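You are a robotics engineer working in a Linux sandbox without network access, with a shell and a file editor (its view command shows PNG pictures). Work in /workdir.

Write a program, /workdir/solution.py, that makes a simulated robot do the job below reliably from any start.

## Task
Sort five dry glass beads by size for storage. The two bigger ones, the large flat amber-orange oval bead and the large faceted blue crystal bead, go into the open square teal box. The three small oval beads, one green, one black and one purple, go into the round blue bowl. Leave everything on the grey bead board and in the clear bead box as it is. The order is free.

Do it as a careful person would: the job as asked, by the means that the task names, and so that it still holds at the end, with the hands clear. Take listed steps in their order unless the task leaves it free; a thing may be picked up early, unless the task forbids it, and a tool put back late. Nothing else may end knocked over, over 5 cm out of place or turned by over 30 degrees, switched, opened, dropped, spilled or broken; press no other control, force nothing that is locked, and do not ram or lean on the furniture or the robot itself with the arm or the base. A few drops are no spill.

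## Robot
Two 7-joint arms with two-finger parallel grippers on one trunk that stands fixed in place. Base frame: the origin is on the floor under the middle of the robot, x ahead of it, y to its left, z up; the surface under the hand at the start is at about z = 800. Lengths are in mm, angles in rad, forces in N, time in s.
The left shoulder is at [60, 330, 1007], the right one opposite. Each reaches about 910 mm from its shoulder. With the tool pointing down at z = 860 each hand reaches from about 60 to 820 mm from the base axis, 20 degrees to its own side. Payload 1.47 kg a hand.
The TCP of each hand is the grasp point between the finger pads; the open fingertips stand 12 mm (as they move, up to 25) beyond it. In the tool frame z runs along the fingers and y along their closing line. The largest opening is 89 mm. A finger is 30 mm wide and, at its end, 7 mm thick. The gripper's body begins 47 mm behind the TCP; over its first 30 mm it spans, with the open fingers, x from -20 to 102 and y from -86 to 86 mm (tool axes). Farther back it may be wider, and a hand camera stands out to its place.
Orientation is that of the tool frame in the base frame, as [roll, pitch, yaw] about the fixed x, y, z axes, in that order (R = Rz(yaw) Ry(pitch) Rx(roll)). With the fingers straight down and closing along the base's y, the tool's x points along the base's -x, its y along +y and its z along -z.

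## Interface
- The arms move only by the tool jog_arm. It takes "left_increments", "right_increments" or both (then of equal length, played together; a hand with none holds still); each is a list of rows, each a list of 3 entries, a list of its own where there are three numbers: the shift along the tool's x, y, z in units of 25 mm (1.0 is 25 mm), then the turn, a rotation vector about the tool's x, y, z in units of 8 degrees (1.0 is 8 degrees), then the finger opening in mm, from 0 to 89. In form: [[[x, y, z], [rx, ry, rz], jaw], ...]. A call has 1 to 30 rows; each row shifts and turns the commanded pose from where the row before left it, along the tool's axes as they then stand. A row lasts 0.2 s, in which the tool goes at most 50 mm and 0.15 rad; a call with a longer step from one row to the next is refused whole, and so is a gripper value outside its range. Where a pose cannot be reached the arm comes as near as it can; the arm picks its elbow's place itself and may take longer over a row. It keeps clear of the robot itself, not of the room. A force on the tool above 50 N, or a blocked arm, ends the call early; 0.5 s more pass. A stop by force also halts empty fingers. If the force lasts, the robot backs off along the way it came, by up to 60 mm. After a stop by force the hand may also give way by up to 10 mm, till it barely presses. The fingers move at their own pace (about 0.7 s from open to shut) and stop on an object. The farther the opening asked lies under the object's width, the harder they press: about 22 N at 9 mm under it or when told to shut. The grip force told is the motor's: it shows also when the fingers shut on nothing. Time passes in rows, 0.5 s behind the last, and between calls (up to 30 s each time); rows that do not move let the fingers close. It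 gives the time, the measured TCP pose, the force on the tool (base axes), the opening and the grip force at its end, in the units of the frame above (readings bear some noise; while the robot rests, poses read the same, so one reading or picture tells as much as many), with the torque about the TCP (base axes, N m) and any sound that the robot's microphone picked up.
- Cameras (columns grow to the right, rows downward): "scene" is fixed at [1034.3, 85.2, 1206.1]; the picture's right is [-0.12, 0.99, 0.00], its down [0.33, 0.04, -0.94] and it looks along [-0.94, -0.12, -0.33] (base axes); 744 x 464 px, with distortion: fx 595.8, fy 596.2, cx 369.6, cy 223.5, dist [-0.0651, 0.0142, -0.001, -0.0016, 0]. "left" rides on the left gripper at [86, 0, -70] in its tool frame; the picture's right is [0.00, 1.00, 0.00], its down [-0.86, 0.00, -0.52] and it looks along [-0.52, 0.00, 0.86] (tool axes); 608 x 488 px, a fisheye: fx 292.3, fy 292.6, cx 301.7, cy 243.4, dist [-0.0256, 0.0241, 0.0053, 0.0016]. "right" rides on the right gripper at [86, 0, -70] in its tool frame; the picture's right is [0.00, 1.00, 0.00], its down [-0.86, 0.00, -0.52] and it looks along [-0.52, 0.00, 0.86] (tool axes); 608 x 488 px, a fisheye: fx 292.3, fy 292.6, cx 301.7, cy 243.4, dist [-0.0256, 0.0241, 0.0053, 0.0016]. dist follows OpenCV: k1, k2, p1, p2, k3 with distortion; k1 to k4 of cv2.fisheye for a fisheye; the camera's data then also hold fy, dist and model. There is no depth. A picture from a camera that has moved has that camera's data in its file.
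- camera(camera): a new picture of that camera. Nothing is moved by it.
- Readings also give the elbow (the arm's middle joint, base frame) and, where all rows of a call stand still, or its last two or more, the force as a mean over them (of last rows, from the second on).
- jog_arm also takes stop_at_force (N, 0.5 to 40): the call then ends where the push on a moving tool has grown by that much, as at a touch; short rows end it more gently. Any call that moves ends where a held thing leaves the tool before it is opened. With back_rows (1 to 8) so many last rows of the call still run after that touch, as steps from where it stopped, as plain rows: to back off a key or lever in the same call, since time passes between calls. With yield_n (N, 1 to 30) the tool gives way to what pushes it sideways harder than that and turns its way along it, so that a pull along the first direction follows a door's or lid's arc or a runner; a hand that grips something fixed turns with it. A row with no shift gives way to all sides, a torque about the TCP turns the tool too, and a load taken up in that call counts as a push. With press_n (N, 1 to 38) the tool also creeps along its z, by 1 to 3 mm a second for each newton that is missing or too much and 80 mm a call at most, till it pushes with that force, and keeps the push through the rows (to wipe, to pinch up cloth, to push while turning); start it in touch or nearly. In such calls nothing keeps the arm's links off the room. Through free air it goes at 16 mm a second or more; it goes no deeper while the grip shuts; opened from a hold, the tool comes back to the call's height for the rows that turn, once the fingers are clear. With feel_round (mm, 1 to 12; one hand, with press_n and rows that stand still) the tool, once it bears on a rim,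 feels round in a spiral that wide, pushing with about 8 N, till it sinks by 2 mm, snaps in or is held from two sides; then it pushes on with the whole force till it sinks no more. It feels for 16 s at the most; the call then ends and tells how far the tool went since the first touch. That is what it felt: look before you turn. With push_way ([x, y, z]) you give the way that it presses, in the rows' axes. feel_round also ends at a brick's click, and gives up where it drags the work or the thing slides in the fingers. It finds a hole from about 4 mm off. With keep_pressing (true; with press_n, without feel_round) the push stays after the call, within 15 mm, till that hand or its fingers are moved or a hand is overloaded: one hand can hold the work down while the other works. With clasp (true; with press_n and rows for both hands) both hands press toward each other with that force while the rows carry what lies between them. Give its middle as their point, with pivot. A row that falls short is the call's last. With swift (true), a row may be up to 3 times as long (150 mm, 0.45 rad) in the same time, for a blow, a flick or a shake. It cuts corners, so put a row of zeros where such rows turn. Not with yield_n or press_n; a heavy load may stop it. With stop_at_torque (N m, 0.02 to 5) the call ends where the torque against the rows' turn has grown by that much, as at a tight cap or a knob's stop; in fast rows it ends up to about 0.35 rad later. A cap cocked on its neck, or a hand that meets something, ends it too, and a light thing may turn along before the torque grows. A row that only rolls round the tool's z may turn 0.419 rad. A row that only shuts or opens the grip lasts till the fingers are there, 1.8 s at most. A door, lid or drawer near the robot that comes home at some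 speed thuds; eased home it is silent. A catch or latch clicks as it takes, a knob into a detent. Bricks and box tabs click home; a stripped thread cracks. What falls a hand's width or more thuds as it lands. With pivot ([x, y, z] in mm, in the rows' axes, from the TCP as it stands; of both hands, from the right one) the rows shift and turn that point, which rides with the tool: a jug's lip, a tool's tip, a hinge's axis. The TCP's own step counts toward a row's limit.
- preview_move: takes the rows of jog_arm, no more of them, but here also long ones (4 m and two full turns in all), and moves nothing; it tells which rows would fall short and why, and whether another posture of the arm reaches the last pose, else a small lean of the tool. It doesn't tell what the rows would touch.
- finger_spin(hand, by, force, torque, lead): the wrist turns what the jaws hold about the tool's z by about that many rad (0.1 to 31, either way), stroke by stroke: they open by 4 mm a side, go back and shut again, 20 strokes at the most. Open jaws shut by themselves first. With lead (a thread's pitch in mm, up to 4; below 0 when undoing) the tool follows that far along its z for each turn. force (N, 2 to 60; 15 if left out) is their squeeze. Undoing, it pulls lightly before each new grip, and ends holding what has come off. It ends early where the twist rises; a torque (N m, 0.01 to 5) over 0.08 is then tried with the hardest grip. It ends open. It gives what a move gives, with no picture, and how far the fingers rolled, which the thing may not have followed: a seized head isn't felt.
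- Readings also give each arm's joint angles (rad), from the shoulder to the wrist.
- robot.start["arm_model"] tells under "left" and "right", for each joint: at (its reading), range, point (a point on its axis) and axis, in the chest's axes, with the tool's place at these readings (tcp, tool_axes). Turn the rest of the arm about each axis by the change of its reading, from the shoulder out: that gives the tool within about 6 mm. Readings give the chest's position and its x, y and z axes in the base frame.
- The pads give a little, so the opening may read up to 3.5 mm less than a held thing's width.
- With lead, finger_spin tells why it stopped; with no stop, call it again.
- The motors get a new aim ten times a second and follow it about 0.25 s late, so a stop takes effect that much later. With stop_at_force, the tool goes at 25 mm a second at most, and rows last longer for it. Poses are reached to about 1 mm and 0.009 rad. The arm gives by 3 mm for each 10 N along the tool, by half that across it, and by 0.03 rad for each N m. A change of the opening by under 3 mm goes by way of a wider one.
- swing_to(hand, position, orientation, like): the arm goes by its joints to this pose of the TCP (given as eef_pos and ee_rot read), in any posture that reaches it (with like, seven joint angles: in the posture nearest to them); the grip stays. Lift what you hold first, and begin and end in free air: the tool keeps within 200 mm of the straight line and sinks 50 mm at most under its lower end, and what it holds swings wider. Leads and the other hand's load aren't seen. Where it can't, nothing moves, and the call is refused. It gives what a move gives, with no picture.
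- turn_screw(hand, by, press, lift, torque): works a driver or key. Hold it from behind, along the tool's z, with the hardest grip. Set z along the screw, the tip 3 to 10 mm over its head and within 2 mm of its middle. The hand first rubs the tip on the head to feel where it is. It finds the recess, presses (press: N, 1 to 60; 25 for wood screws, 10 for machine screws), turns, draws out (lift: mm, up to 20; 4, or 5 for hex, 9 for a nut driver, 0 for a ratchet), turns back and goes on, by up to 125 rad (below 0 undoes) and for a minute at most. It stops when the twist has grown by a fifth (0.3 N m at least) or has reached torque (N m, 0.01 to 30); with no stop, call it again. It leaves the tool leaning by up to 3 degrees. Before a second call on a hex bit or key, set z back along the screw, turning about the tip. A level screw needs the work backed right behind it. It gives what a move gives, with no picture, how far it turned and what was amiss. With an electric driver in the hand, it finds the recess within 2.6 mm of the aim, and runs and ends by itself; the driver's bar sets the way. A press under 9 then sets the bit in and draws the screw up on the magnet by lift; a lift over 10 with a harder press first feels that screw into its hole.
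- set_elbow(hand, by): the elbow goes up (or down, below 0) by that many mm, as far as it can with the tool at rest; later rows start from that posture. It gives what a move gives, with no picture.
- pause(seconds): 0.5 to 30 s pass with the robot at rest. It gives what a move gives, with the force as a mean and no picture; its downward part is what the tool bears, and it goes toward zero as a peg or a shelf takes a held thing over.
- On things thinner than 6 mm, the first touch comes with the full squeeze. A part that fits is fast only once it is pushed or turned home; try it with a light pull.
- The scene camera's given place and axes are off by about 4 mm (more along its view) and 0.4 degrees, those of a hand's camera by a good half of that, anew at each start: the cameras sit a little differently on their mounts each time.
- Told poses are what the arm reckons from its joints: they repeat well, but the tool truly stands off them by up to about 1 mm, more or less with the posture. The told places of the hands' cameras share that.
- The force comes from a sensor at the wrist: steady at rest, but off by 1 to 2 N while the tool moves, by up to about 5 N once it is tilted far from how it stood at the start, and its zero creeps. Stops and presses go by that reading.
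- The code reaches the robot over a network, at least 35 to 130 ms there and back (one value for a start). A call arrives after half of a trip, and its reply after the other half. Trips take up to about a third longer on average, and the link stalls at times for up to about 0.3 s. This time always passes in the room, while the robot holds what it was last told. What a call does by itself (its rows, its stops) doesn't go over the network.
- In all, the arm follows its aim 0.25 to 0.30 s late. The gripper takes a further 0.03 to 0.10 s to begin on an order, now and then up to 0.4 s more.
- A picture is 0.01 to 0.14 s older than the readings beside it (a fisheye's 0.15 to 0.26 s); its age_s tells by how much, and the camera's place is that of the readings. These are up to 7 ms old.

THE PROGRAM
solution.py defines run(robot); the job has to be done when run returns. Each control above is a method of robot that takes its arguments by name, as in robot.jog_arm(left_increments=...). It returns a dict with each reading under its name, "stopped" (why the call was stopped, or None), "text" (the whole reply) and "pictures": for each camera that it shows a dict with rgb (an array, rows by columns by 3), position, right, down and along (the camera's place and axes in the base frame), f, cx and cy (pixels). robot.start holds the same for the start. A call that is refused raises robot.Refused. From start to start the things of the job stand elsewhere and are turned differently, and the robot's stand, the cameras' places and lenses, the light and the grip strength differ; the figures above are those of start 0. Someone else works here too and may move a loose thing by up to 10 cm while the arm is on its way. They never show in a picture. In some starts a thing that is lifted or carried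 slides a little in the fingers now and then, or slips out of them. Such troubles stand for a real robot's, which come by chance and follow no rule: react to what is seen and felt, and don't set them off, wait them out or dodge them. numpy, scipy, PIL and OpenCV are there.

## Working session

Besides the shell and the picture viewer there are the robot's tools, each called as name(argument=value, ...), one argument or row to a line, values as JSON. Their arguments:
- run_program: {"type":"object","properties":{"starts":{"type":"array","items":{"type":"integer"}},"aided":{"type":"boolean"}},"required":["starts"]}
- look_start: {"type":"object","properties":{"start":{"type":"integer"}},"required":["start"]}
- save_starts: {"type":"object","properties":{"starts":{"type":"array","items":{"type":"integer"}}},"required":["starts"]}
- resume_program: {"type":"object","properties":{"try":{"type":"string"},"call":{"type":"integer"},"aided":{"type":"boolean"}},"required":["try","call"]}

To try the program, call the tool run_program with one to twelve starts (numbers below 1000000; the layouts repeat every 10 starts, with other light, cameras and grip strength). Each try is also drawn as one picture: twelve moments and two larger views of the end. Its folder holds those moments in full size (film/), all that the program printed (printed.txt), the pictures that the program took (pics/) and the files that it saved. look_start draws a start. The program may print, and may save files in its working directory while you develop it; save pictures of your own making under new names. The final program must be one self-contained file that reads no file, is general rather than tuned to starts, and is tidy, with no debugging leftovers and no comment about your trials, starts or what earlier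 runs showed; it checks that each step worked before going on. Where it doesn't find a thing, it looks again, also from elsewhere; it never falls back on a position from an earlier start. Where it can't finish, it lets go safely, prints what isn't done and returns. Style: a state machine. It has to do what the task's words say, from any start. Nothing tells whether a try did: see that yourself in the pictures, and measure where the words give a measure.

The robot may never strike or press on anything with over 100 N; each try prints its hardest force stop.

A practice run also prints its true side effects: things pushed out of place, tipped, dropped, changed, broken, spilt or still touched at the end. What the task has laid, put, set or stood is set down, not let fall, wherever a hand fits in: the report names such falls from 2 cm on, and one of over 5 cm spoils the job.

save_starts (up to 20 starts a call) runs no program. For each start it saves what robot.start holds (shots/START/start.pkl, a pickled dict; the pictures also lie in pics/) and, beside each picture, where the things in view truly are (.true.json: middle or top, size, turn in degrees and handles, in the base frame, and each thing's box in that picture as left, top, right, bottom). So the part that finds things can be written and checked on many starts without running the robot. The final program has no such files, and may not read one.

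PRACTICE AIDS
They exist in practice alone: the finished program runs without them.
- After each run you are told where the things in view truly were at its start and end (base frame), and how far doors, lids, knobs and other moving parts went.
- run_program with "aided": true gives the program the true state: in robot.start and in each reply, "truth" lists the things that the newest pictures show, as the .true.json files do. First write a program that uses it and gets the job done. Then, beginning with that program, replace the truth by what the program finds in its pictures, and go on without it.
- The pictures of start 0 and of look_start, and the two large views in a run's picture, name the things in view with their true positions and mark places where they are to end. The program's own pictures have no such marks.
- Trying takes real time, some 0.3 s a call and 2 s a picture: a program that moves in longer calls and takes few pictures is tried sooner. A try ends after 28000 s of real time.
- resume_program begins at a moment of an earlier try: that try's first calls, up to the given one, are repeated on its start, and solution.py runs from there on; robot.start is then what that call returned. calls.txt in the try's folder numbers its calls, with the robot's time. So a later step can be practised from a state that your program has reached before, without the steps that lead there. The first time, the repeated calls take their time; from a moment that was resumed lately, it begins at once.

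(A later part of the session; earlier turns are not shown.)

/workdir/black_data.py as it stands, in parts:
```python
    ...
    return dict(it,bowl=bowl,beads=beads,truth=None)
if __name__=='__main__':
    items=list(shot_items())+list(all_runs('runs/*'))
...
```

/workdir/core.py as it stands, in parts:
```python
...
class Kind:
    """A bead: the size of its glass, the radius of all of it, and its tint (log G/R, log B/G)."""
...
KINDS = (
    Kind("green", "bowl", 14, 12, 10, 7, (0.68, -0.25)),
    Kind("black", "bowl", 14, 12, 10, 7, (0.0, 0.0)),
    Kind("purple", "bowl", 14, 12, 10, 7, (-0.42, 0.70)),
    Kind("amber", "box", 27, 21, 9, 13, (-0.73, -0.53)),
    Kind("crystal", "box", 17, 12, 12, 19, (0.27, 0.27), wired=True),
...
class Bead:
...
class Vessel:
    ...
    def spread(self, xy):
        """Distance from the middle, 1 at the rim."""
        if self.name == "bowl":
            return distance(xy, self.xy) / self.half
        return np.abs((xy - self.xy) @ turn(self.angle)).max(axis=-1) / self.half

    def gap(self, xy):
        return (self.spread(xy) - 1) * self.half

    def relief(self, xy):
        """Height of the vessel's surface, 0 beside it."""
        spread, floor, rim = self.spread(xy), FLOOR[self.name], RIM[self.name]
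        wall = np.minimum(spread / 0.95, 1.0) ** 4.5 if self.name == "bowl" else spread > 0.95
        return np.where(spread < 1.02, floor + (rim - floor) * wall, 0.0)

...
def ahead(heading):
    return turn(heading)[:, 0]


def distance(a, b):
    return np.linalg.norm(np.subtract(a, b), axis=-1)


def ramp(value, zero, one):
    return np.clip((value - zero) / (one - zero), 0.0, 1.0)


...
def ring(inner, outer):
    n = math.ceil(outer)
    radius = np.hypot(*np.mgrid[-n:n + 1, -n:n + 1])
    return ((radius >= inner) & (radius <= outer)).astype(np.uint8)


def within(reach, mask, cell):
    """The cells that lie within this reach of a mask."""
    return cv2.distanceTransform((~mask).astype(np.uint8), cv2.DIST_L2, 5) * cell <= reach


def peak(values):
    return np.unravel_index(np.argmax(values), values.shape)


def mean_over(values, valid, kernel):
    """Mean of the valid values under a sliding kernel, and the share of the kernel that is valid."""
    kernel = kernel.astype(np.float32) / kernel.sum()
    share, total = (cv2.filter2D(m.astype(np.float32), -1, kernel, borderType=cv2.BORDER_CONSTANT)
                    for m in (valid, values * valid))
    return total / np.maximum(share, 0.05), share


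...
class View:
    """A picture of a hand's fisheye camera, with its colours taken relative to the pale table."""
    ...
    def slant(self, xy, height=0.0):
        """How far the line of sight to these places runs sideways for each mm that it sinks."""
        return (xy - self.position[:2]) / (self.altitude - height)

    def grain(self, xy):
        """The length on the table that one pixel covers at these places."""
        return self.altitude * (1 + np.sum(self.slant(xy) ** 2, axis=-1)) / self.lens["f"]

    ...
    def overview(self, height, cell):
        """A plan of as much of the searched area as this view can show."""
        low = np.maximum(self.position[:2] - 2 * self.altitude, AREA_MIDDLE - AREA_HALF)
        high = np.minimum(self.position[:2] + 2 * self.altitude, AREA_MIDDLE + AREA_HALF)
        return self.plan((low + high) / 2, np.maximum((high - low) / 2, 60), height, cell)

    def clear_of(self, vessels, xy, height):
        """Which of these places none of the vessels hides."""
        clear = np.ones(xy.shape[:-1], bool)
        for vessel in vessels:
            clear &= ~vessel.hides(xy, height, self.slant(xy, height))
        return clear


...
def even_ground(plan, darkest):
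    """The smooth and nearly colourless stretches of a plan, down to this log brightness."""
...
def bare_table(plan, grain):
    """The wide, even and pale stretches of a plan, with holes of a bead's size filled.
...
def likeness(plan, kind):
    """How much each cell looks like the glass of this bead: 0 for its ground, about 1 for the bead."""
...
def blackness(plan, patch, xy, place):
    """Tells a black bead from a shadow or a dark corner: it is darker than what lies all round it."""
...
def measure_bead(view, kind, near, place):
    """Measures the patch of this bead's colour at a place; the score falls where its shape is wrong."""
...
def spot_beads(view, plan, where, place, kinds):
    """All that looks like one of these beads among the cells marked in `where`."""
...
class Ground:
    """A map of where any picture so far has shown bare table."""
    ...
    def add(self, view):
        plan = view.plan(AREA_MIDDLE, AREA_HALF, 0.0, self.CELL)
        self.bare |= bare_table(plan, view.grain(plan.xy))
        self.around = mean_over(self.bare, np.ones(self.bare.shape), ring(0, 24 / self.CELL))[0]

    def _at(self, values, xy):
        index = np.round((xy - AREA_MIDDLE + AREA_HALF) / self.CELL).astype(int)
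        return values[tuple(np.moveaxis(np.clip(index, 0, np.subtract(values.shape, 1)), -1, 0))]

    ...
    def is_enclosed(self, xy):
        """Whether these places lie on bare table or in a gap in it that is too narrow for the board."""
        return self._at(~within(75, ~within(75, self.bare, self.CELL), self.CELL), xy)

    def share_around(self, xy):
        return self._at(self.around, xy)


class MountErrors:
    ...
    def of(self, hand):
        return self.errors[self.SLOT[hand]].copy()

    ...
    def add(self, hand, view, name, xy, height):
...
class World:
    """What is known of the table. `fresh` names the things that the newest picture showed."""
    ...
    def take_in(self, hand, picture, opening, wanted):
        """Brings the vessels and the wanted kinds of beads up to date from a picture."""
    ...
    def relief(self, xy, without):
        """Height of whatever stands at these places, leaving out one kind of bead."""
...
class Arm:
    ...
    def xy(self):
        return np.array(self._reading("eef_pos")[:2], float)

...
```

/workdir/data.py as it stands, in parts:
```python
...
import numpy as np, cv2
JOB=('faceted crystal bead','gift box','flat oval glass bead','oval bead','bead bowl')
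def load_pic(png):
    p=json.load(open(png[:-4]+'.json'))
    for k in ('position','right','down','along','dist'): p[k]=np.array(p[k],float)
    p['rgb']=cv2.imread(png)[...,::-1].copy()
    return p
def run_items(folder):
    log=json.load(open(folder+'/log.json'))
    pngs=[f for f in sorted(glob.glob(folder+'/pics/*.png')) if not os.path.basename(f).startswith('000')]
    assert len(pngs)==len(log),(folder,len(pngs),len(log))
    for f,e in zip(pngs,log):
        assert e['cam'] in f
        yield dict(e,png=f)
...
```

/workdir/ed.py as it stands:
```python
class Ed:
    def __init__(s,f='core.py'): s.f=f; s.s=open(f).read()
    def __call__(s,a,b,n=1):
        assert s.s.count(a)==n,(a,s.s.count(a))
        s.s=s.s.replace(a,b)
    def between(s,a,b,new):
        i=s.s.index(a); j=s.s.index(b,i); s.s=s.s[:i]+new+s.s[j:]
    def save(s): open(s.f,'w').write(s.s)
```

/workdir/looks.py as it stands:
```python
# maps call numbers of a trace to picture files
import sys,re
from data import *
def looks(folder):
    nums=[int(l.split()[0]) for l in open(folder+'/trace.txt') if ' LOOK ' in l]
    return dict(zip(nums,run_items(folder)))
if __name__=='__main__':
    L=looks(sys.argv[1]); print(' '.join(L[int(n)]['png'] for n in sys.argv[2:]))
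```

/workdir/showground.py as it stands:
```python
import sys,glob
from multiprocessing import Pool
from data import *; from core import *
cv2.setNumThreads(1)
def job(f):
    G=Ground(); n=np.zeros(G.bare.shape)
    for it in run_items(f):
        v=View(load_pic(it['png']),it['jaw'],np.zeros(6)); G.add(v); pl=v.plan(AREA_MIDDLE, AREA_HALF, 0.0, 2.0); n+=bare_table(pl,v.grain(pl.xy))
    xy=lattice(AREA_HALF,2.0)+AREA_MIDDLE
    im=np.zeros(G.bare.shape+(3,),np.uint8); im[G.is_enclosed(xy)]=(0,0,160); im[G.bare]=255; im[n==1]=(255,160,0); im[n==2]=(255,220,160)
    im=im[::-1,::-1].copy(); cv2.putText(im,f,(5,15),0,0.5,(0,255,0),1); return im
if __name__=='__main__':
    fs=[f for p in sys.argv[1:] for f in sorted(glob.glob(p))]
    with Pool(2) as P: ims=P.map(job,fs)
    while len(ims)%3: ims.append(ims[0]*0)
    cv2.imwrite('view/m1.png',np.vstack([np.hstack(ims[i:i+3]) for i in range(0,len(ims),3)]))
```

View /workdir/view/m1.png

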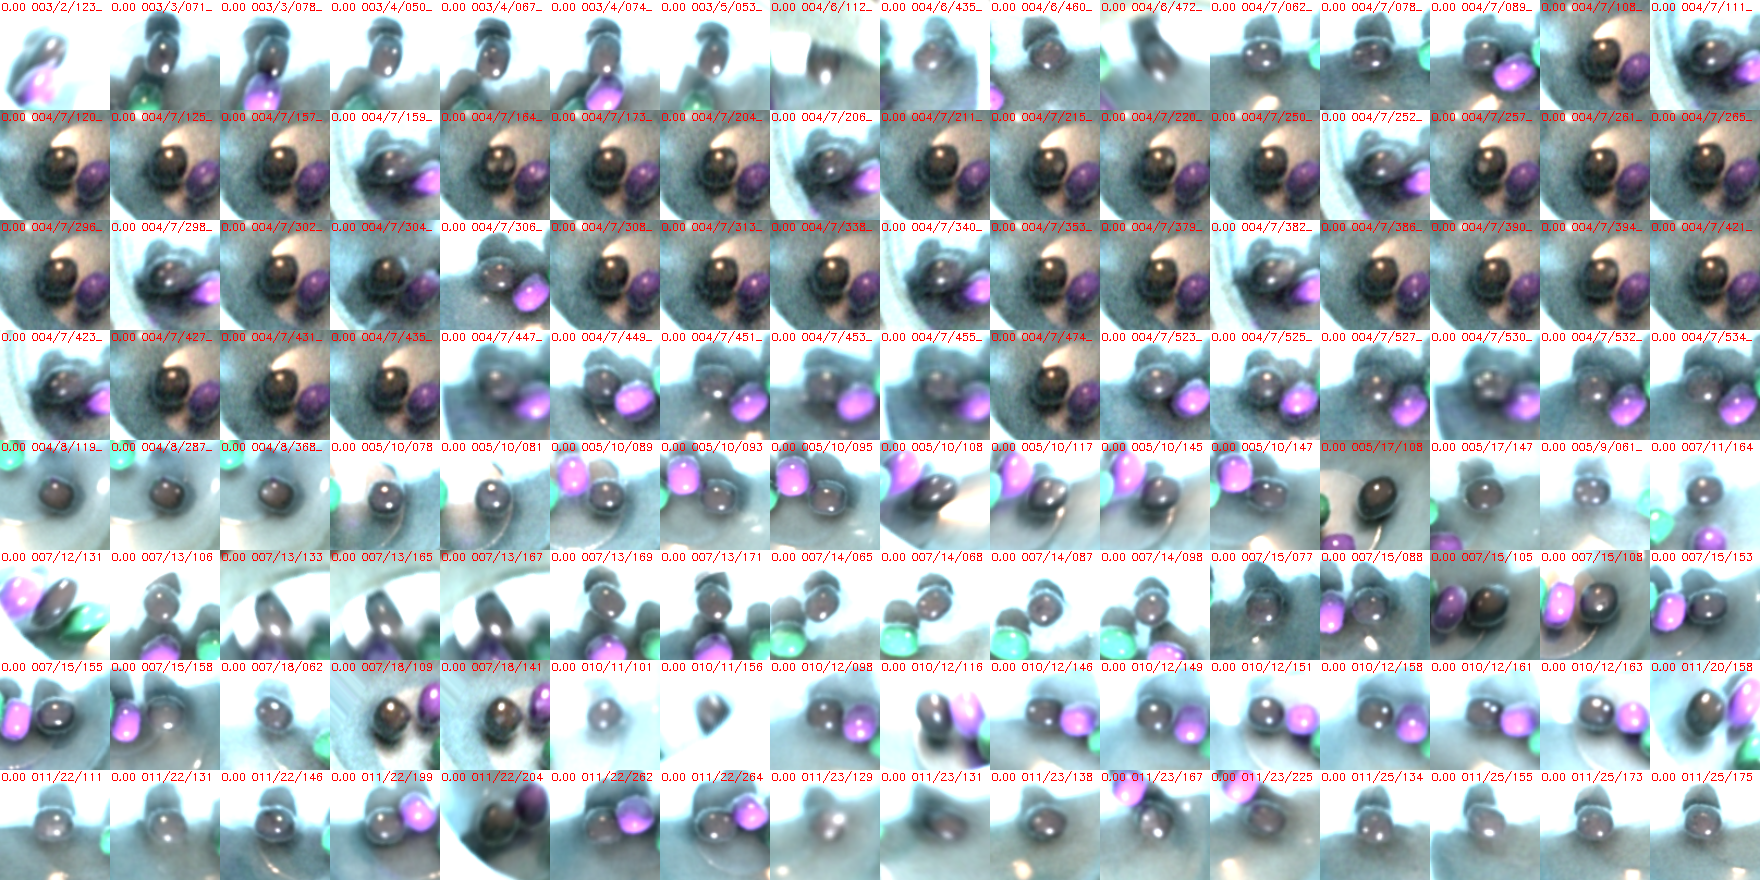

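```bash
cd /workdir && cat > black_feat.py <<'E'
import pickle,sys
from multiprocessing import Pool
from data import *; from core import *
cv2.setNumThreads(1)
def job(r):
    v=View(load_pic(r['png']),r['jaw'],np.zeros(6)); ves=r['bowl']; height=12.
    plan=v.plan(ves.xy,55,height,1.0)
    at_rim = plan.xy - v.slant(plan.xy, height) * (41 - height)
    where = (ves.relief(plan.xy) < 18) & (ves.spread(plan.xy) < 0.92) & (ves.spread(at_rim) < 0.95)
    bl=[P for P,g,pu in r['beads'] if g<0.25 and pu<0.25]
    return dict(png=r['png'],plan=plan,where=where,black=bl[0] if len(bl)==1 else None,nb=len(bl),grain=float(v.grain(ves.xy)),inner=ves.spread(at_rim),beads=r['beads'],tag=r['tag'],jaw=r['jaw'])
R=pickle.load(open('bowlviews.pkl','rb'))
with Pool(2) as P: D=P.map(job,R,8)
pickle.dump(D,open('bowlplans.pkl','wb')); print(len(D),Counter(d['nb'] for d in D))
E
python black_feat.py; cat > black_fit.py <<'E'
import pickle,sys
from core import *
from scipy.optimize import minimize
D=pickle.load(open('bowlplans.pkl','rb'))
def feats(pl):
    green=pl.light+(pl.a-pl.b)/3
    out=[]
    for m in (green,pl.a,pl.b):
        disc,sh=mean_over(m,pl.valid,ring(0,4.5)); sm=mean_over(m,pl.valid,ring(0,2))[0]
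        ar=np.sort([np.roll(sm,np.round(10.5*ahead(i*math.pi/6)).astype(int),(0,1)) for i in range(12)],axis=0)
        out.append((disc,ar))
    (g,ga),(a,aa),(b,ba)=out
    F=np.stack([g,a,b,np.abs(b),ga[1]-g,ga[3]-g,ga[6]-g,aa[3]-a,aa[6]-a,np.clip(ga[3]-g,-1,.5),np.clip(ga[6]-g,-1,.7),np.maximum(-a,0),np.maximum(b-.15,0)],-1)
    return F,sh
X=[];Y=[];G=[]
for i,d in enumerate(D):
    if d['nb']>1: continue
    pl=d['plan']; F,sh=feats(pl); w=d['where']&(sh>.9)
    d['F']=F; d['w']=w
    neg=w.copy()
    if d['black'] is not None:
        r=distance(pl.xy,d['black']); neg&=r>10
        pos=w&(r<4)&(d['inner']<.85)
        d['vis']=pos.sum()>30
        if d['vis']:
            k=np.argmin((F[...,0]+F[...,1])[pos]); X.append(F[pos][k]); Y.append(1)
    c=(F[...,5]+F[...,8]); c=np.where(neg,c,-9); mx=(c==ndimage.maximum_filter(c,7))&neg
    for f in F[mx]: X.append(f); Y.append(0)
X=np.array(X);Y=np.array(Y); np.set_printoptions(linewidth=200,suppress=True,precision=2)
print('pos',Y.sum(),'neg',(Y==0).sum()); print(np.percentile(X[Y==1],[1,5,25,50,75,95,99],axis=0))
def fit(cols):
    A=np.c_[X[:,cols],np.ones(len(X))]
    f=lambda w:(np.logaddexp(0,-(2*Y-1)*(A@w))).sum()+0.02*(w[:-1]**2).sum()
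    w=minimize(f,np.zeros(A.shape[1])).x
    P=[];N=[]
    for d in D:
        if 'F' not in d: continue
        s=np.where(d['w'],d['F'][...,cols]@w[:-1]+w[-1],-99)
        if d['black'] is not None:
            r=distance(d['plan'].xy,d['black'])
            if d['vis']: P.append(s[r<7].max())
            s=np.where(r>12,s,-99)
        N.append((s.max(),d['png'][5:]))
    N.sort(reverse=True); print(cols,w,'\n  P',np.percentile(P,[0,1,2,5,10,50]),'N',np.array([n[0] for n in N])[[0,1,2,4,8,16,40]],[n[1] for n in N[:5]])
fit(list(range(13))); fit([0,1,5,8,12]); fit([0,1,9,12]); fit([0,1,10,12]);fit([0,1,9,8,11,12])
E
time python black_fit.py
```

```text
883 Counter({1: 491, 0: 388, 2: 3, 3: 1})
pos 437 neg 19718
[[-2.46 -0.02 -0.07  0.   -0.27 -0.02  0.12 -0.21 -0.16 -0.02  0.12  0.    0.  ]
 [-2.41  0.   -0.05  0.02 -0.09  0.08  0.21 -0.16 -0.07  0.08  0.21  0.    0.  ]
 [-1.98  0.04  0.01  0.04  0.09  0.24  0.43 -0.02  0.06  0.24  0.43  0.    0.  ]
 [-1.71  0.07  0.05  0.06  0.26  0.4   0.61  0.07  0.13  0.4   0.61  0.    0.  ]
 [-1.58  0.11  0.08  0.08  0.42  0.56  0.76  0.13  0.19  0.5   0.7   0.    0.  ]
 [-1.46  0.21  0.16  0.16  0.64  0.78  0.9   0.2   0.23  0.5   0.7   0.    0.01]
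 [-1.38  0.24  0.23  0.23  0.71  0.86  1.03  0.22  0.25  0.5   0.7   0.02  0.08]]
[0, 1, 2, 3, 4, 5, 6, 7, 8, 9, 10, 11, 12] [ -5.38 -13.     5.08 -14.6    8.56  -9.19   2.63  14.97   5.06  -1.52   9.77 -21.97 -31.77 -11.2 ] 
  P [-2.2  -0.57  0.13  0.97  1.92  4.34] N [7.92 7.59 6.98 6.72 6.58 5.7  4.67] ['011_start20/pics/169_left.png', '011_start20/pics/167_left.png', '007_start12/pics/144_left.png', '012_start21/pics/212_left.png', '012_start21/pics/214_left.png']
[0, 1, 5, 8, 12] [ -3.9   -8.74   6.04  17.01 -45.76  -9.96] 
  P [-3.14 -1.93 -1.65 -1.08 -0.59  1.49] N [5.08 4.86 4.8  4.49 3.77 3.29 2.39] ['011_start22/pics/206_left.png', '010_start12/pics/124_right.png', '011_start20/pics/167_left.png', '012_start21/pics/214_left.png', '011_start20/pics/169_left.png']
[0, 1, 9, 12] [ -1.94 -19.8    9.28 -41.24  -4.87] 
  P [-3.24 -2.46 -1.95 -1.57 -1.06  0.87] N [7.07 5.6  3.77 3.5  3.01 2.69 2.13] ['010_start12/pics/124_right.png', '010_start12/pics/144_right.png', '004_start7/pics/164_left.png', '012_start21/pics/214_left.png', '004_start7/pics/394_left.png']
[0, 1, 10, 12] [ -1.96 -20.53   8.36 -40.67  -5.84] 
  P [-3.43 -1.81 -1.57 -1.26 -0.87  1.29] N [8.27 6.12 4.45 4.29 4.12 3.69 2.73] ['010_start12/pics/124_right.png', '010_start12/pics/144_right.png', '004_start7/pics/394_left.png', '004_start7/pics/313_left.png', '004_start7/pics/435_left.png']
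[0, 1, 9, 8, 11, 12] [ -3.47 -10.15   8.42  16.86 -23.45 -40.23  -9.51] 
  P [-3.27 -2.09 -1.59 -0.84 -0.44  1.67] N [4.56 4.4  4.39 4.18 3.22 2.78 2.26] ['011_start20/pics/167_left.png', '011_start20/pics/169_left.png', '012_start21/pics/214_left.png', '012_start21/pics/212_left.png', '012_start21/pics/224_left.png']
real	0m8.648s
user	0m8.072s
sys	0m0.728s
```

```bash
cd /workdir && cat >> black_fit.py <<'E'
def show(score,n=64):
    N=[];P=[]
    for d in D:
        if 'F' not in d: continue
        s=np.where(d['w'],score(d['F']),-99)
        if d['black'] is not None:
            r=distance(d['plan'].xy,d['black'])
            if d['vis']: t=np.where(r<7,s,-99); P.append((t.max(),peak(t),d))
            s=np.where(r>12,s,-99)
        N.append((s.max(),peak(s),d))
    N.sort(key=lambda n:-n[0]); P.sort(key=lambda n:n[0]); ims=[]
    print('P',np.percentile([p[0] for p in P],[0,1,2,5,10,20,50]),'N',np.array([n[0] for n in N])[[0,1,2,4,8,16,40]])
    for L,n in ((N,42),(P,28)):
      for s,(i,j),d in L[:n]:
        pl=d['plan']; G=pl.light+(pl.a-pl.b)/3; rgb=np.exp(np.dstack([G+pl.b,G,G-pl.a])).astype(np.float32)
        im=cv2.getRectSubPix(np.clip(rgb*500,0,255).astype(np.uint8),(44,44),(float(j),float(i))); im=cv2.resize(im,(128,128),interpolation=cv2.INTER_CUBIC)
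        cv2.putText(im,'%.2f %s'%(s,d['png'][5:].replace('_start','/').replace('/pics','')[:10]),(1,10),0,0.38,(0,0,255) if L is N else (0,160,0),1); ims.append(im)
    cv2.imwrite('view/m1.png',np.vstack([np.hstack(ims[i:i+14]) for i in range(0,len(ims),14)]))
show(lambda F:F[...,[0,1,9,8,11,12]]@np.array([-3.47,-10.15,8.42,16.86,-23.45,-40.23])-9.51)
E
sed -i 's/^fit(list.*$//' black_fit.py; python black_fit.py
```

```text
pos 437 neg 19718
[[-2.46 -0.02 -0.07  0.   -0.27 -0.02  0.12 -0.21 -0.16 -0.02  0.12  0.    0.  ]
 [-2.41  0.   -0.05  0.02 -0.09  0.08  0.21 -0.16 -0.07  0.08  0.21  0.    0.  ]
 [-1.98  0.04  0.01  0.04  0.09  0.24  0.43 -0.02  0.06  0.24  0.43  0.    0.  ]
 [-1.71  0.07  0.05  0.06  0.26  0.4   0.61  0.07  0.13  0.4   0.61  0.    0.  ]
 [-1.58  0.11  0.08  0.08  0.42  0.56  0.76  0.13  0.19  0.5   0.7   0.    0.  ]
 [-1.46  0.21  0.16  0.16  0.64  0.78  0.9   0.2   0.23  0.5   0.7   0.    0.01]
 [-1.38  0.24  0.23  0.23  0.71  0.86  1.03  0.22  0.25  0.5   0.7   0.02  0.08]]
P [-3.28 -2.09 -1.59 -0.84 -0.44  0.23  1.66] N [4.56 4.39 4.38 4.17 3.22 2.78 2.26]
```

View /workdir/view/m1.png

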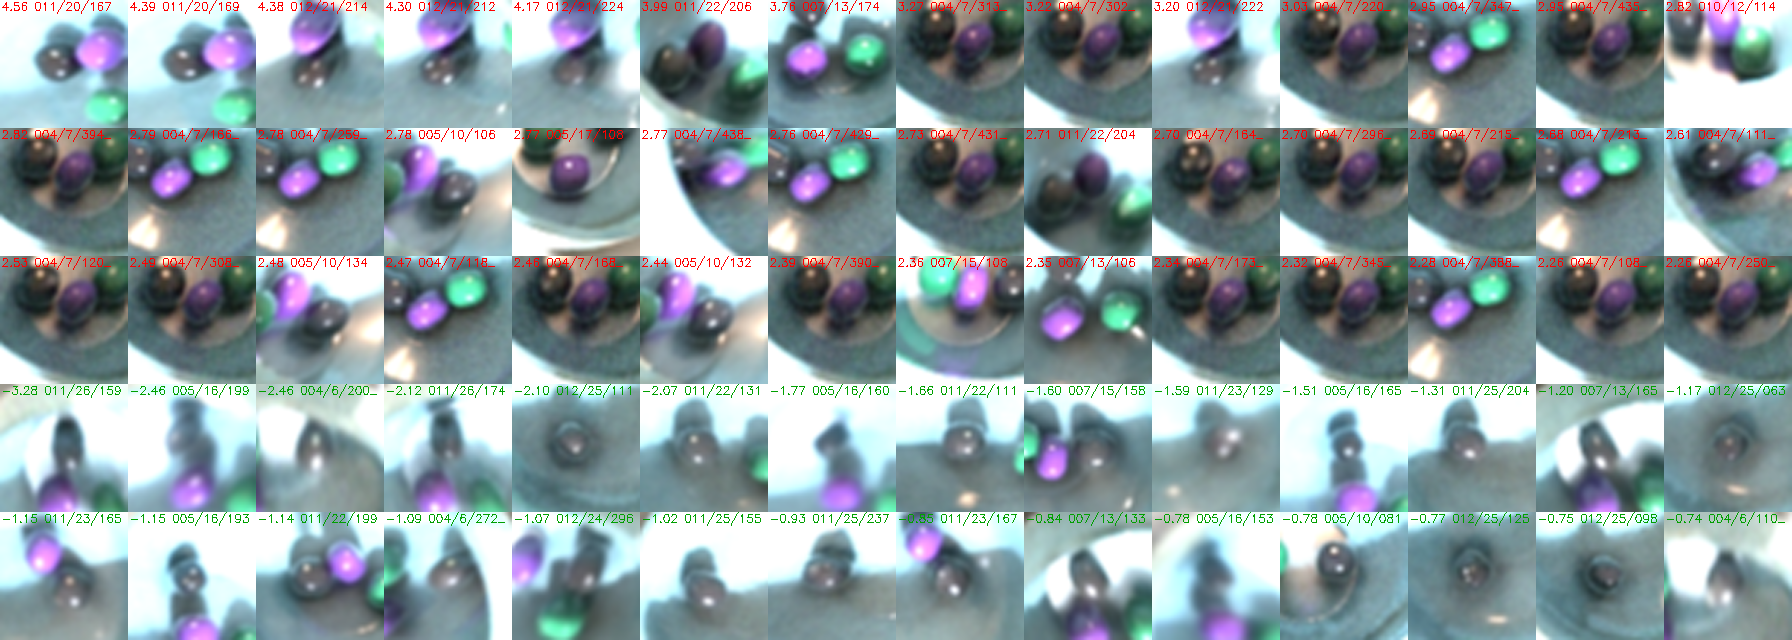

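```bash
cd /workdir && cat > black_fit.py <<'E'
import pickle,sys
from core import *
from scipy.optimize import minimize
D=pickle.load(open('bowlplans.pkl','rb'))
def feats(pl):
    green=pl.light+(pl.a-pl.b)/3
    out=[]
    for m in (green,pl.a,pl.b):
        disc,sh=mean_over(m,pl.valid,ring(0,4)); sm=mean_over(m,pl.valid,ring(0,2))[0]
        ar=np.sort([np.roll(sm,np.round(11.5*ahead(i*math.pi/6)).astype(int),(0,1)) for i in range(12)],axis=0)
        out.append((disc,ar))
    (g,ga),(a,aa),(b,ba)=out
    F=np.stack([g,a,b,np.abs(b),ga[1]-g,ga[3]-g,ga[6]-g,aa[3]-a,aa[6]-a,np.clip(ga[3]-g,-1,.5),np.clip(ga[6]-g,-1,.7),np.maximum(-a,0),np.maximum(b-.15,0)],-1)
    return F,sh
X=[];Y=[]
for i,d in enumerate(D):
    pl=d['plan']; F,sh=feats(pl); w=d['where']&(sh>.9); bl=[]
    for P,_,_ in d['beads']:
        r=distance(pl.xy,P); g,pu=(np.percentile(likeness(pl,KINDS[k])[r<4],60) for k in (0,2))
        if g>.2 or pu>.2: w&=r>10
        else: bl.append(P)
    if len(bl)>1: continue
    d['black']=bl[0] if bl else None
    d['F']=F; d['w']=w
    neg=w.copy()
    if bl:
        r=distance(pl.xy,d['black']); neg&=r>12
        pos=w&(r<4)&(d['inner']<.85)
        d['vis']=pos.sum()>30
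        if d['vis']:
            k=np.argmin((F[...,0]+2*F[...,1])[pos]); X.append(F[pos][k]); Y.append(1)
    c=(F[...,5]+2*F[...,8]); c=np.where(neg,c,-9); mx=(c==ndimage.maximum_filter(c,7))&neg
    for f in F[mx]: X.append(f); Y.append(0)
X=np.array(X);Y=np.array(Y); np.set_printoptions(linewidth=200,suppress=True,precision=2)
print('pos',Y.sum(),'neg',(Y==0).sum()); print(np.percentile(X[Y==1],[1,5,25,50,75,95,99],axis=0))
def ev(score):
    N=[];P=[]
    for d in D:
        if 'F' not in d: continue
        s=np.where(d['w'],score(d['F']),-99)
        if d['black'] is not None:
            r=distance(d['plan'].xy,d['black'])
            if d['vis']: t=np.where(r<8,s,-99); P.append((t.max(),peak(t),d))
        else: N.append((s.max(),peak(s),d))
    N.sort(key=lambda n:-n[0]); P.sort(key=lambda n:n[0])
    print('  P',np.percentile([p[0] for p in P],[0,1,2,5,10,20,50]),'N',len(N),np.array([n[0] for n in N])[[0,1,2,4,8,16,40]])
    return N,P
def fit(cols):
    A=np.c_[X[:,cols],np.ones(len(X))]
    f=lambda w:(np.logaddexp(0,-(2*Y-1)*(A@w))).sum()+0.02*(w[:-1]**2).sum()
    w=minimize(f,np.zeros(A.shape[1])).x; print(cols,w); return ev(lambda F:F[...,cols]@w[:-1]+w[-1])
def show(N,P):
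    ims=[]
    for L,n in ((N,28),(P,28)):
      for s,(i,j),d in L[:n]:
        pl=d['plan']; G=pl.light+(pl.a-pl.b)/3; rgb=np.exp(np.dstack([G+pl.b,G,G-pl.a])).astype(np.float32)
        im=cv2.getRectSubPix(np.clip(rgb*500,0,255).astype(np.uint8),(44,44),(float(j),float(i))); im=cv2.resize(im,(128,128),interpolation=cv2.INTER_CUBIC)
        cv2.putText(im,'%.2f %s'%(s,d['png'][5:].replace('_start','/').replace('/pics','')[:10]),(1,10),0,0.38,(0,0,255) if L is N else (0,160,0),1); ims.append(im)
    cv2.imwrite('view/m1.png',np.vstack([np.hstack(ims[i:i+14]) for i in range(0,len(ims),14)]))
if __name__=='__main__':
    fit(list(range(13))); fit([0,1,5,8]); fit([0,1,9]); fit([0,1,10]);fit([0,8,10]); show(*fit([0,1,9,8]))
E
python black_fit.py
```

```text
pos 450 neg 19801
[[-2.45 -0.07 -0.1   0.   -0.55 -0.01  0.18 -0.18 -0.05 -0.01  0.18  0.    0.  ]
 [-2.35 -0.04 -0.06  0.02 -0.1   0.11  0.29 -0.12  0.02  0.11  0.29  0.    0.  ]
 [-1.95  0.    0.01  0.04  0.12  0.28  0.52  0.05  0.13  0.28  0.52  0.    0.  ]
 [-1.7   0.03  0.05  0.06  0.27  0.47  0.68  0.12  0.18  0.47  0.68  0.    0.  ]
 [-1.57  0.06  0.08  0.08  0.46  0.63  0.85  0.17  0.23  0.5   0.7   0.    0.  ]
 [-1.45  0.15  0.2   0.2   0.67  0.83  0.96  0.23  0.27  0.5   0.7   0.04  0.05]
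 [-1.37  0.2   0.35  0.35  0.77  0.91  1.04  0.26  0.3   0.5   0.7   0.07  0.2 ]]
[0, 1, 2, 3, 4, 5, 6, 7, 8, 9, 10, 11, 12] [ -4.29 -19.49   8.48 -10.06   5.25  -3.35   3.04  12.14   7.75   2.27   5.5  -20.51 -13.67 -11.51]
  P [-3.28 -1.32 -0.64  0.57  1.55  2.44  4.34] N 369 [ 1.22  0.95  0.49 -0.02 -0.57 -1.74 -3.06]
[0, 1, 5, 8] [ -4.99  -5.73   8.07  15.41 -13.51]
  P [-3.38 -2.68 -2.15 -1.39 -0.66  0.06  2.16] N 369 [ 1.64  1.59  1.52  1.22  0.37 -1.25 -2.96]
[0, 1, 9] [ -3.46 -19.35  11.41  -8.57]
  P [-3.78 -2.15 -1.86 -1.17 -0.68  0.17  1.77] N 369 [ 1.06  0.87  0.84 -0.16 -0.66 -1.43 -3.2 ]
[0, 1, 10] [ -3.66 -17.94  10.34 -10.71]
  P [-4.13 -1.85 -1.47 -0.92 -0.36  0.41  1.82] N 369 [ 0.53  0.   -0.   -0.46 -0.92 -1.74 -2.6 ]
[0, 8, 10] [ -5.12  19.68  10.15 -17.1 ]
  P [-3.66 -2.21 -1.42 -0.74 -0.07  0.74  2.39] N 369 [ 1.25  0.84  0.44 -0.18 -0.79 -1.39 -2.34]
[0, 1, 9, 8] [ -4.7   -6.03  11.46  16.05 -13.78]
  P [-3.32 -2.44 -1.99 -1.38 -0.23  0.45  2.36] N 369 [ 1.8   1.54  1.23  1.05 -0.4  -1.52 -2.86]
```

View /workdir/view/m1.png

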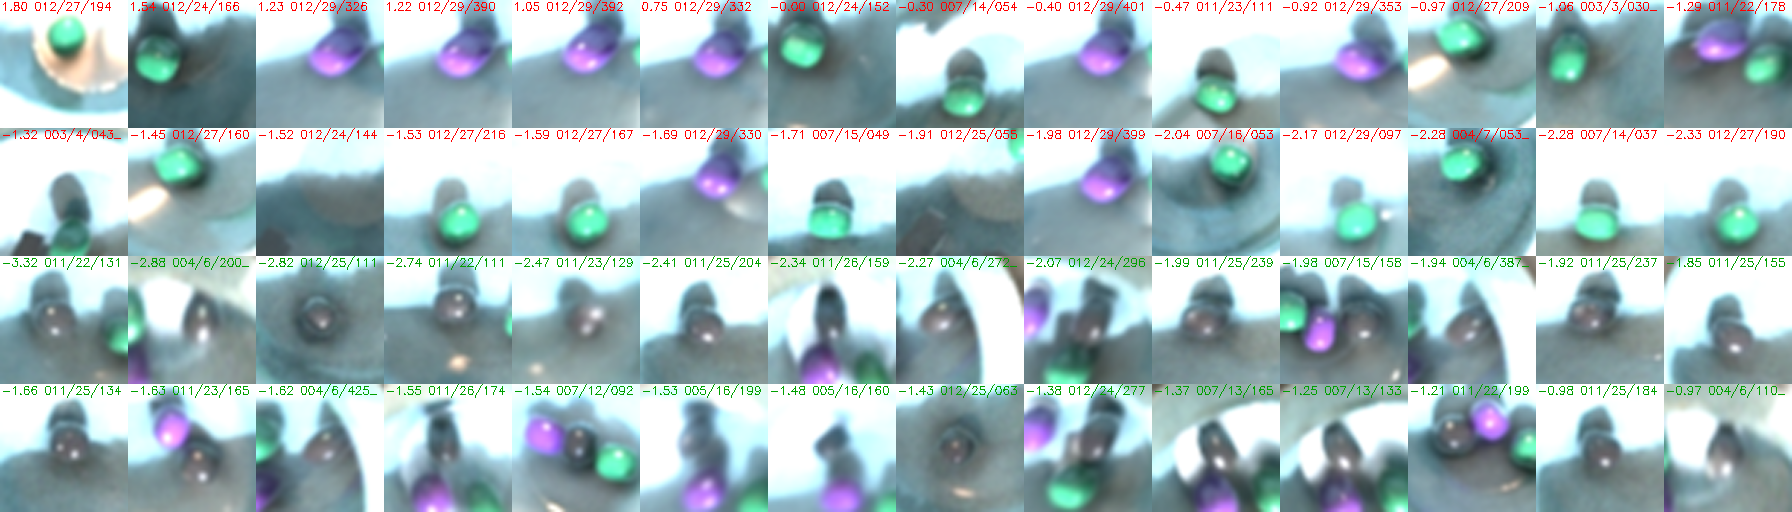

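```bash
cd /workdir && cat > dbg1.py <<'E'
from looks import *; from core import *
L=looks('runs/012_start29'); W=World(); P=np.array([418.,15.]); K=[k for k in KINDS if k.name=='black'][0]
for n in sorted(L):
    if n>90: break
    it=L[n]; p=load_pic(it['png'])
    W.take_in(it['cam'],p,it['jaw'],KINDS)
    if n<60: continue
    v=View(p,it['jaw'],W.mounts.of(it['cam']))
    plan=v.overview(5.,1.); clear=v.clear_of(W.vessels.values(),plan.xy,5.); i=peak(-distance(plan.xy,P))
    if not plan.valid[i]: continue
    even, shown = mean_over(even_ground(plan, -1.7), plan.valid & clear, ring(12, 24))
    b=measure_bead(v,K,P,'table'); pl=v.plan(P,20,5.,1.); r=distance(pl.xy,P)
    print(n,'bare',W.ground.share_around(P).round(2),'even',even[i].round(2),shown[i].round(2),W.ground.is_enclosed(P),clear[i],b.xy.round(),round(b.score,2),'light',np.median(pl.light[r<4]).round(2),np.percentile(pl.light[abs(r-12)<2],[10,50]).round(2),'like',np.median(likeness(pl,K)[r<4]).round(2),np.median(likeness(pl,K)[abs(r-12)<2]).round(2),[round(b.score,2) for b in spot_beads(v,pl,r<10,'table',[K])])
E
python dbg1.py
```

```text
60 bare 0.0 even 0.72 1.0 False True [420.  13.] 1.0 light -1.52 [-0.88 -0.51] like 0.98 0.0 [1.0]
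62 bare 0.0 even 0.76 1.0 False True [419.  13.] 1.0 light -1.44 [-0.83 -0.45] like 0.88 0.0 [1.0]
64 bare 0.0 even 0.72 1.0 False True [420.  14.] 1.0 light -1.45 [-0.84 -0.42] like 0.9 0.0 [1.0]
66 bare 0.0 even 0.79 1.0 False True [419.  13.] 1.0 light -1.55 [-0.74 -0.55] like 1.02 0.0 [1.0]
68 bare 0.0 even 0.77 1.0 False True [421.  12.] 1.0 light -1.33 [-0.87 -0.36] like 0.75 0.0 [1.0]
71 bare 0.0 even 0.72 1.0 False True [419.  12.] 1.0 light -1.53 [-0.84 -0.55] like 1.0 0.0 [1.0]
73 bare 0.0 even 0.77 1.0 False True [419.  14.] 1.0 light -1.52 [-0.81 -0.46] like 0.98 0.0 [1.0]
75 bare 0.0 even 0.81 1.0 False True [418.  16.] 1.0 light -1.61 [-0.75 -0.46] like 1.09 0.0 [1.0]
77 bare 0.0 even 0.71 0.87 False True [418.  15.] 1.0 light -1.65 [-0.86 -0.42] like 1.14 0.0 [1.0]
79 bare 0.0 even 0.73 1.0 False True [419.  14.] 1.0 light -1.52 [-0.77 -0.52] like 0.98 0.0 [1.0]
81 bare 0.0 even 0.7 0.88 False True [419.  14.] 1.0 light -1.47 [-0.78 -0.58] like 0.93 0.0 [1.0]
88 bare 0.0 even 0.7 1.0 False True [419.  12.] 1.0 light -1.43 [-0.91 -0.51] like 0.87 0.0 [1.0]
90 bare 0.0 even 0.71 1.0 False True [419.  14.] 1.0 light -1.43 [-0.79 -0.55] like 0.88 0.0 [1.0]
```

```bash
cd /workdir && cat > e5.py <<'E'
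from ed import Ed
e=Ed()
e.between('def bare_table(plan, grain):','def likeness(plan, kind):','''def bare_table(plan, grain):
    """The even, pale ground that is joined to a wide stretch of it, with holes of a bead's size filled.

    From afar the board looks even too, so a stretch has to be the wider the coarser the grain.
    """
    even = even_ground(plan, -0.5)
    bare = even & (cv2.distanceTransform(even.astype(np.uint8), cv2.DIST_L2, 5) * plan.cell > np.clip(22 * grain, 26, 50))
    bare = ndimage.binary_dilation(bare, iterations=round(150 / plan.cell), mask=even)
    holes, _ = ndimage.label(~bare)
    return bare | (np.bincount(holes.ravel()) * plan.cell ** 2 < 1500)[holes]


''')
e("    return cv2.morphologyEx(even.astype(np.uint8), cv2.MORPH_OPEN, ring(0, 3 / plan.cell))\n","    return cv2.morphologyEx(even.astype(np.uint8), cv2.MORPH_OPEN, ring(0, 4 / plan.cell)) > 0\n")
e.between('def within(reach, mask, cell):','def peak(values):','''def depth(mask, cell):
    """How far each cell lies inside a mask."""
    return ndimage.distance_transform_edt(mask) * cell


''')
e("    bare = even & (cv2.distanceTransform(even.astype(np.uint8), cv2.DIST_L2, 5) * plan.cell > np.clip(22 * grain, 26, 50))\n    bare = ndimage.binary_dilation(bare,","    wide = depth(even, plan.cell) > np.clip(22 * grain, 26, 50)\n    bare = ndimage.binary_dilation(wide,")
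e("self._at(~within(75, ~within(75, self.bare, self.CELL), self.CELL), xy)","self._at(depth(depth(~self.bare, self.CELL) <= 75, self.CELL) > 75, xy)")
e.save()
E
python e5.py; time python showground.py runs/005_start16 'runs/011_start2[035]' runs/007_start1[148] 'runs/012_start2[14579]'
```

```text
real	1m14.206s
user	1m55.642s
sys	0m2.572s
```

View /workdir/view/m1.png

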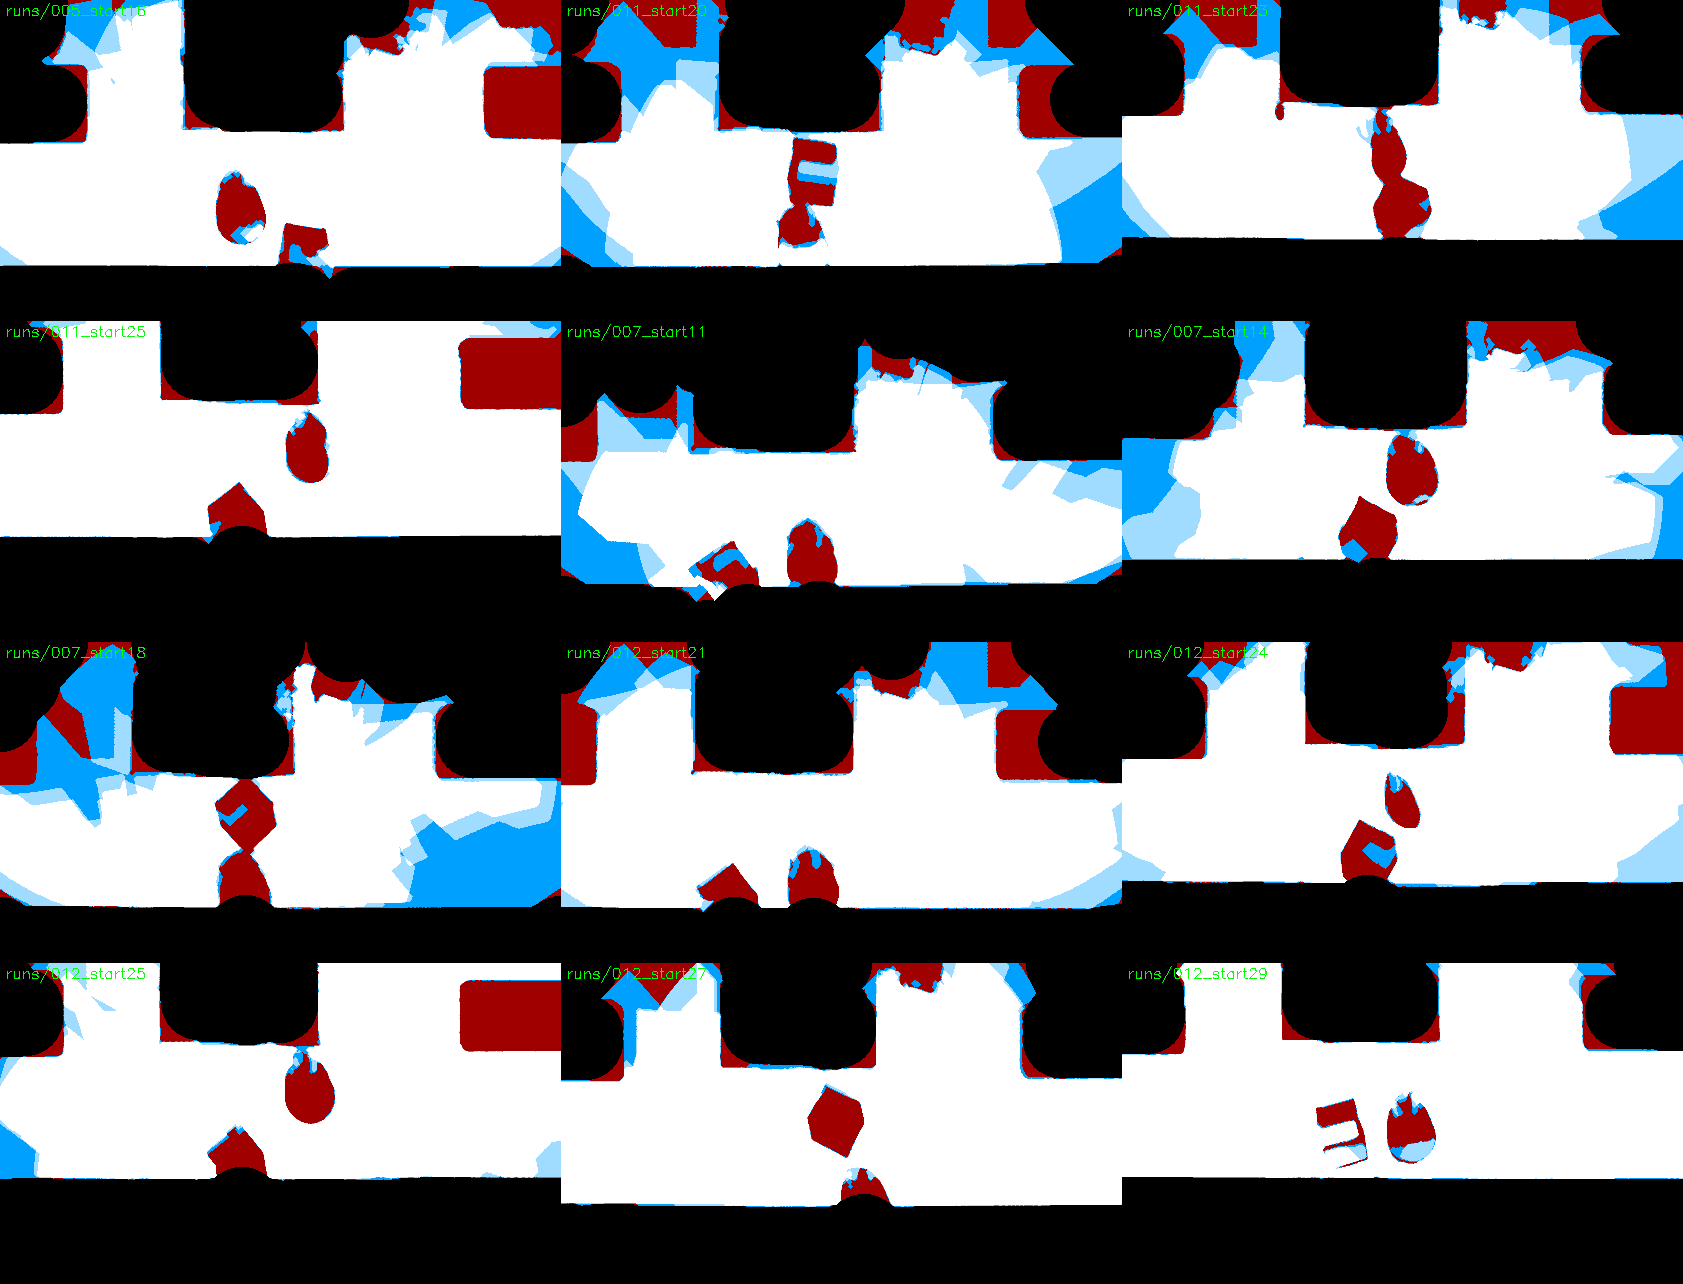

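```bash
cd /workdir && cat > e6.py <<'E'
from ed import Ed
e=Ed()
e('''    Kind("green", "bowl", 14, 12, 10, 7, (0.68, -0.25)),
    Kind("black", "bowl", 14, 12, 10, 7, (0.0, 0.0)),
''','''    Kind("black", "bowl", 14, 12, 10, 7, (0.0, 0.0)),  # first, as it is easiest to see in the empty bowl
    Kind("green", "bowl", 14, 12, 10, 7, (0.68, -0.25)),
''')
e.between('def blackness(plan, patch, xy, place):','def measure_bead(','''def blackness(plan, patch, xy):
    """Tells a black bead from a shadow or a dark corner: it is darker than what lies all round it."""
    light = np.median(plan.light[patch])
    around = np.percentile(plan.light[np.abs(distance(plan.xy, xy) - 12) < 2], 10)
    return ramp(-light, 0.95, 1.3) * ramp(around - light, 0.05, 0.4)


def black_in_bowl(plan, where, kind):
    """The bowl's shade is nearly as dark as the black bead, but it keeps the bowl's tint."""
    green = plan.light + (plan.a - plan.b) / 3
    (inside, share), (tint, _) = (mean_over(m, plan.valid, ring(0, 4 / plan.cell)) for m in (green, plan.a))
    green = mean_over(green, plan.valid, ring(0, 2 / plan.cell))[0]
    steps = [np.round(11.5 / plan.cell * ahead(i * math.pi / 6)).astype(int) for i in range(12)]
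    around = np.median([np.roll(green, step, (0, 1)) for step in steps], axis=0)
    evidence = (np.minimum(around - inside, 0.7) - 0.35 * inside - 1.75 * np.abs(tint)) * where * (share > 0.9)
    return Bead(kind, plan.xy[peak(evidence)], 0.0, "bowl", float(ramp(evidence.max(), 0.55, 1.1)))


''')
e('blackness(plan, patch, xy, place)\n    return Bead','blackness(plan, patch, xy)\n    return Bead')
e('''    for kind in sorted(kinds, key=lambda kind: kind.name == "black"):
        like = likeness(plan, kind)
''','''    for kind in sorted(kinds, key=lambda kind: kind.name == "black"):
        if kind.name == "black" and place == "bowl":
            for other in found:
                where = where & (distance(plan.xy, other.xy) > 10)
            return found + [bead for bead in [black_in_bowl(plan, where, kind)] if bead.score > 0.4]
        like = likeness(plan, kind)
''')
e('''    return spot_beads(view, plan, where, vessel.name, kinds)
''','''    return [bead for bead in spot_beads(view, plan, where, vessel.name, kinds) if vessel.spread(bead.xy) < 0.85]
''')
e.save()
E
python e6.py; cat > eval_near.py <<'E'
# features of all table candidates (true and false) with cached vessel fits
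import sys,glob,pickle
from multiprocessing import Pool
from data import *; import core; from core import *
cv2.setNumThreads(1)
NAME={'green':'oval bead','black':'oval bead','purple':'oval bead','amber':'flat oval glass bead','crystal':'faceted crystal bead','bowl':'bead bowl','box':'gift box'}
def job(f):
    G=Ground(); out=[]; known={}; V={}
    for it in run_items(f):
        v=View(load_pic(it['png']),it['jaw'],np.zeros(6)); G.add(v)
        for t in it['truth']:
            known.setdefault(t['name'],[]).append(t['centre'][:2])
            if t['name'] in('bead bowl','gift box'):
                n='bowl' if 'bowl' in t['name'] else 'box'; V[n]=Vessel(n,np.array(t['centre'][:2],float),np.radians([x for k,x in t.items() if 'turn' in k][0]),1)
        if not V: continue
        plan=v.overview(5.,1.); clear=v.clear_of(V.values(),plan.xy,5.); bare=G.share_around(plan.xy); gap=np.min([s.gap(plan.xy) for s in V.values()],axis=0)
        eg=even_ground(plan,-1.7); enc=G.is_enclosed(plan.xy)
        even,shown=mean_over(eg,plan.valid&clear,ring(12,24)); ee=mean_over(eg&enc,plan.valid&clear,ring(12,24))[0]; e2=mean_over(eg&enc,plan.valid&clear,ring(12,34))[0]
        for b in spot_beads(v,plan,clear&(gap<110)&(bare<=0.55),'table',KINDS):
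            i=peak(-distance(plan.xy,b.xy)); err=min([distance(b.xy,c) for c in known.get(NAME[b.kind.name],[])]+[999])
            out.append((err<12,b.kind.name,it['png'][5:].replace('/pics',''),b.xy.round(),*np.round([b.score,gap[i],bare[i],even[i],ee[i],e2[i],shown[i],enc[i],v.grain(b.xy)],2).tolist()))
    return out
if __name__=='__main__':
    fs=[f for p in sys.argv[1:] for f in sorted(glob.glob(p)) if os.path.exists(f+'/log.json')]
    with Pool(2) as P: R=sum(P.map(job,fs,1),[])
    pickle.dump(R,open('evalnear.pkl','wb'))
    print('score gap bare even ee e2 shown enc grain')
    T=[r for r in R if r[0]]; F=[r for r in R if not r[0] and r[4]>.5]; print(len(T),len(F))
    for r in sorted(T,key=lambda r:r[8])[:28]: print(*r)
    for r in sorted(F,key=lambda r:-r[8])[:28]: print(*r)
E
time python eval_near.py 'runs/012*' 'runs/011*' 'runs/007_start1[345]'
```

```text
multiprocessing.pool.RemoteTraceback: 
"""
Traceback (most recent call last):
  File "/workdir/eval_near.py", line 14, in job
    n='bowl' if 'bowl' in t['name'] else 'box'; V[n]=Vessel(n,np.array(t['centre'][:2],float),np.radians([x for k,x in t.items() if 'turn' in k][0]),1)
                                                                                                         ~~~~~~~~~~~~~~~~~~~~~~~~~~~~~~~~~~~~~~~^^^
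IndexError: list index out of range
"""

The above exception was the direct cause of the following exception:

Traceback (most recent call last):
  File "/workdir/eval_near.py", line 25, in <module>
    with Pool(2) as P: R=sum(P.map(job,fs,1),[])
                             ~~~~~^^^^^^^^^^
IndexError: list index out of range

real	0m1.385s
user	0m2.136s
sys	0m0.263s
```

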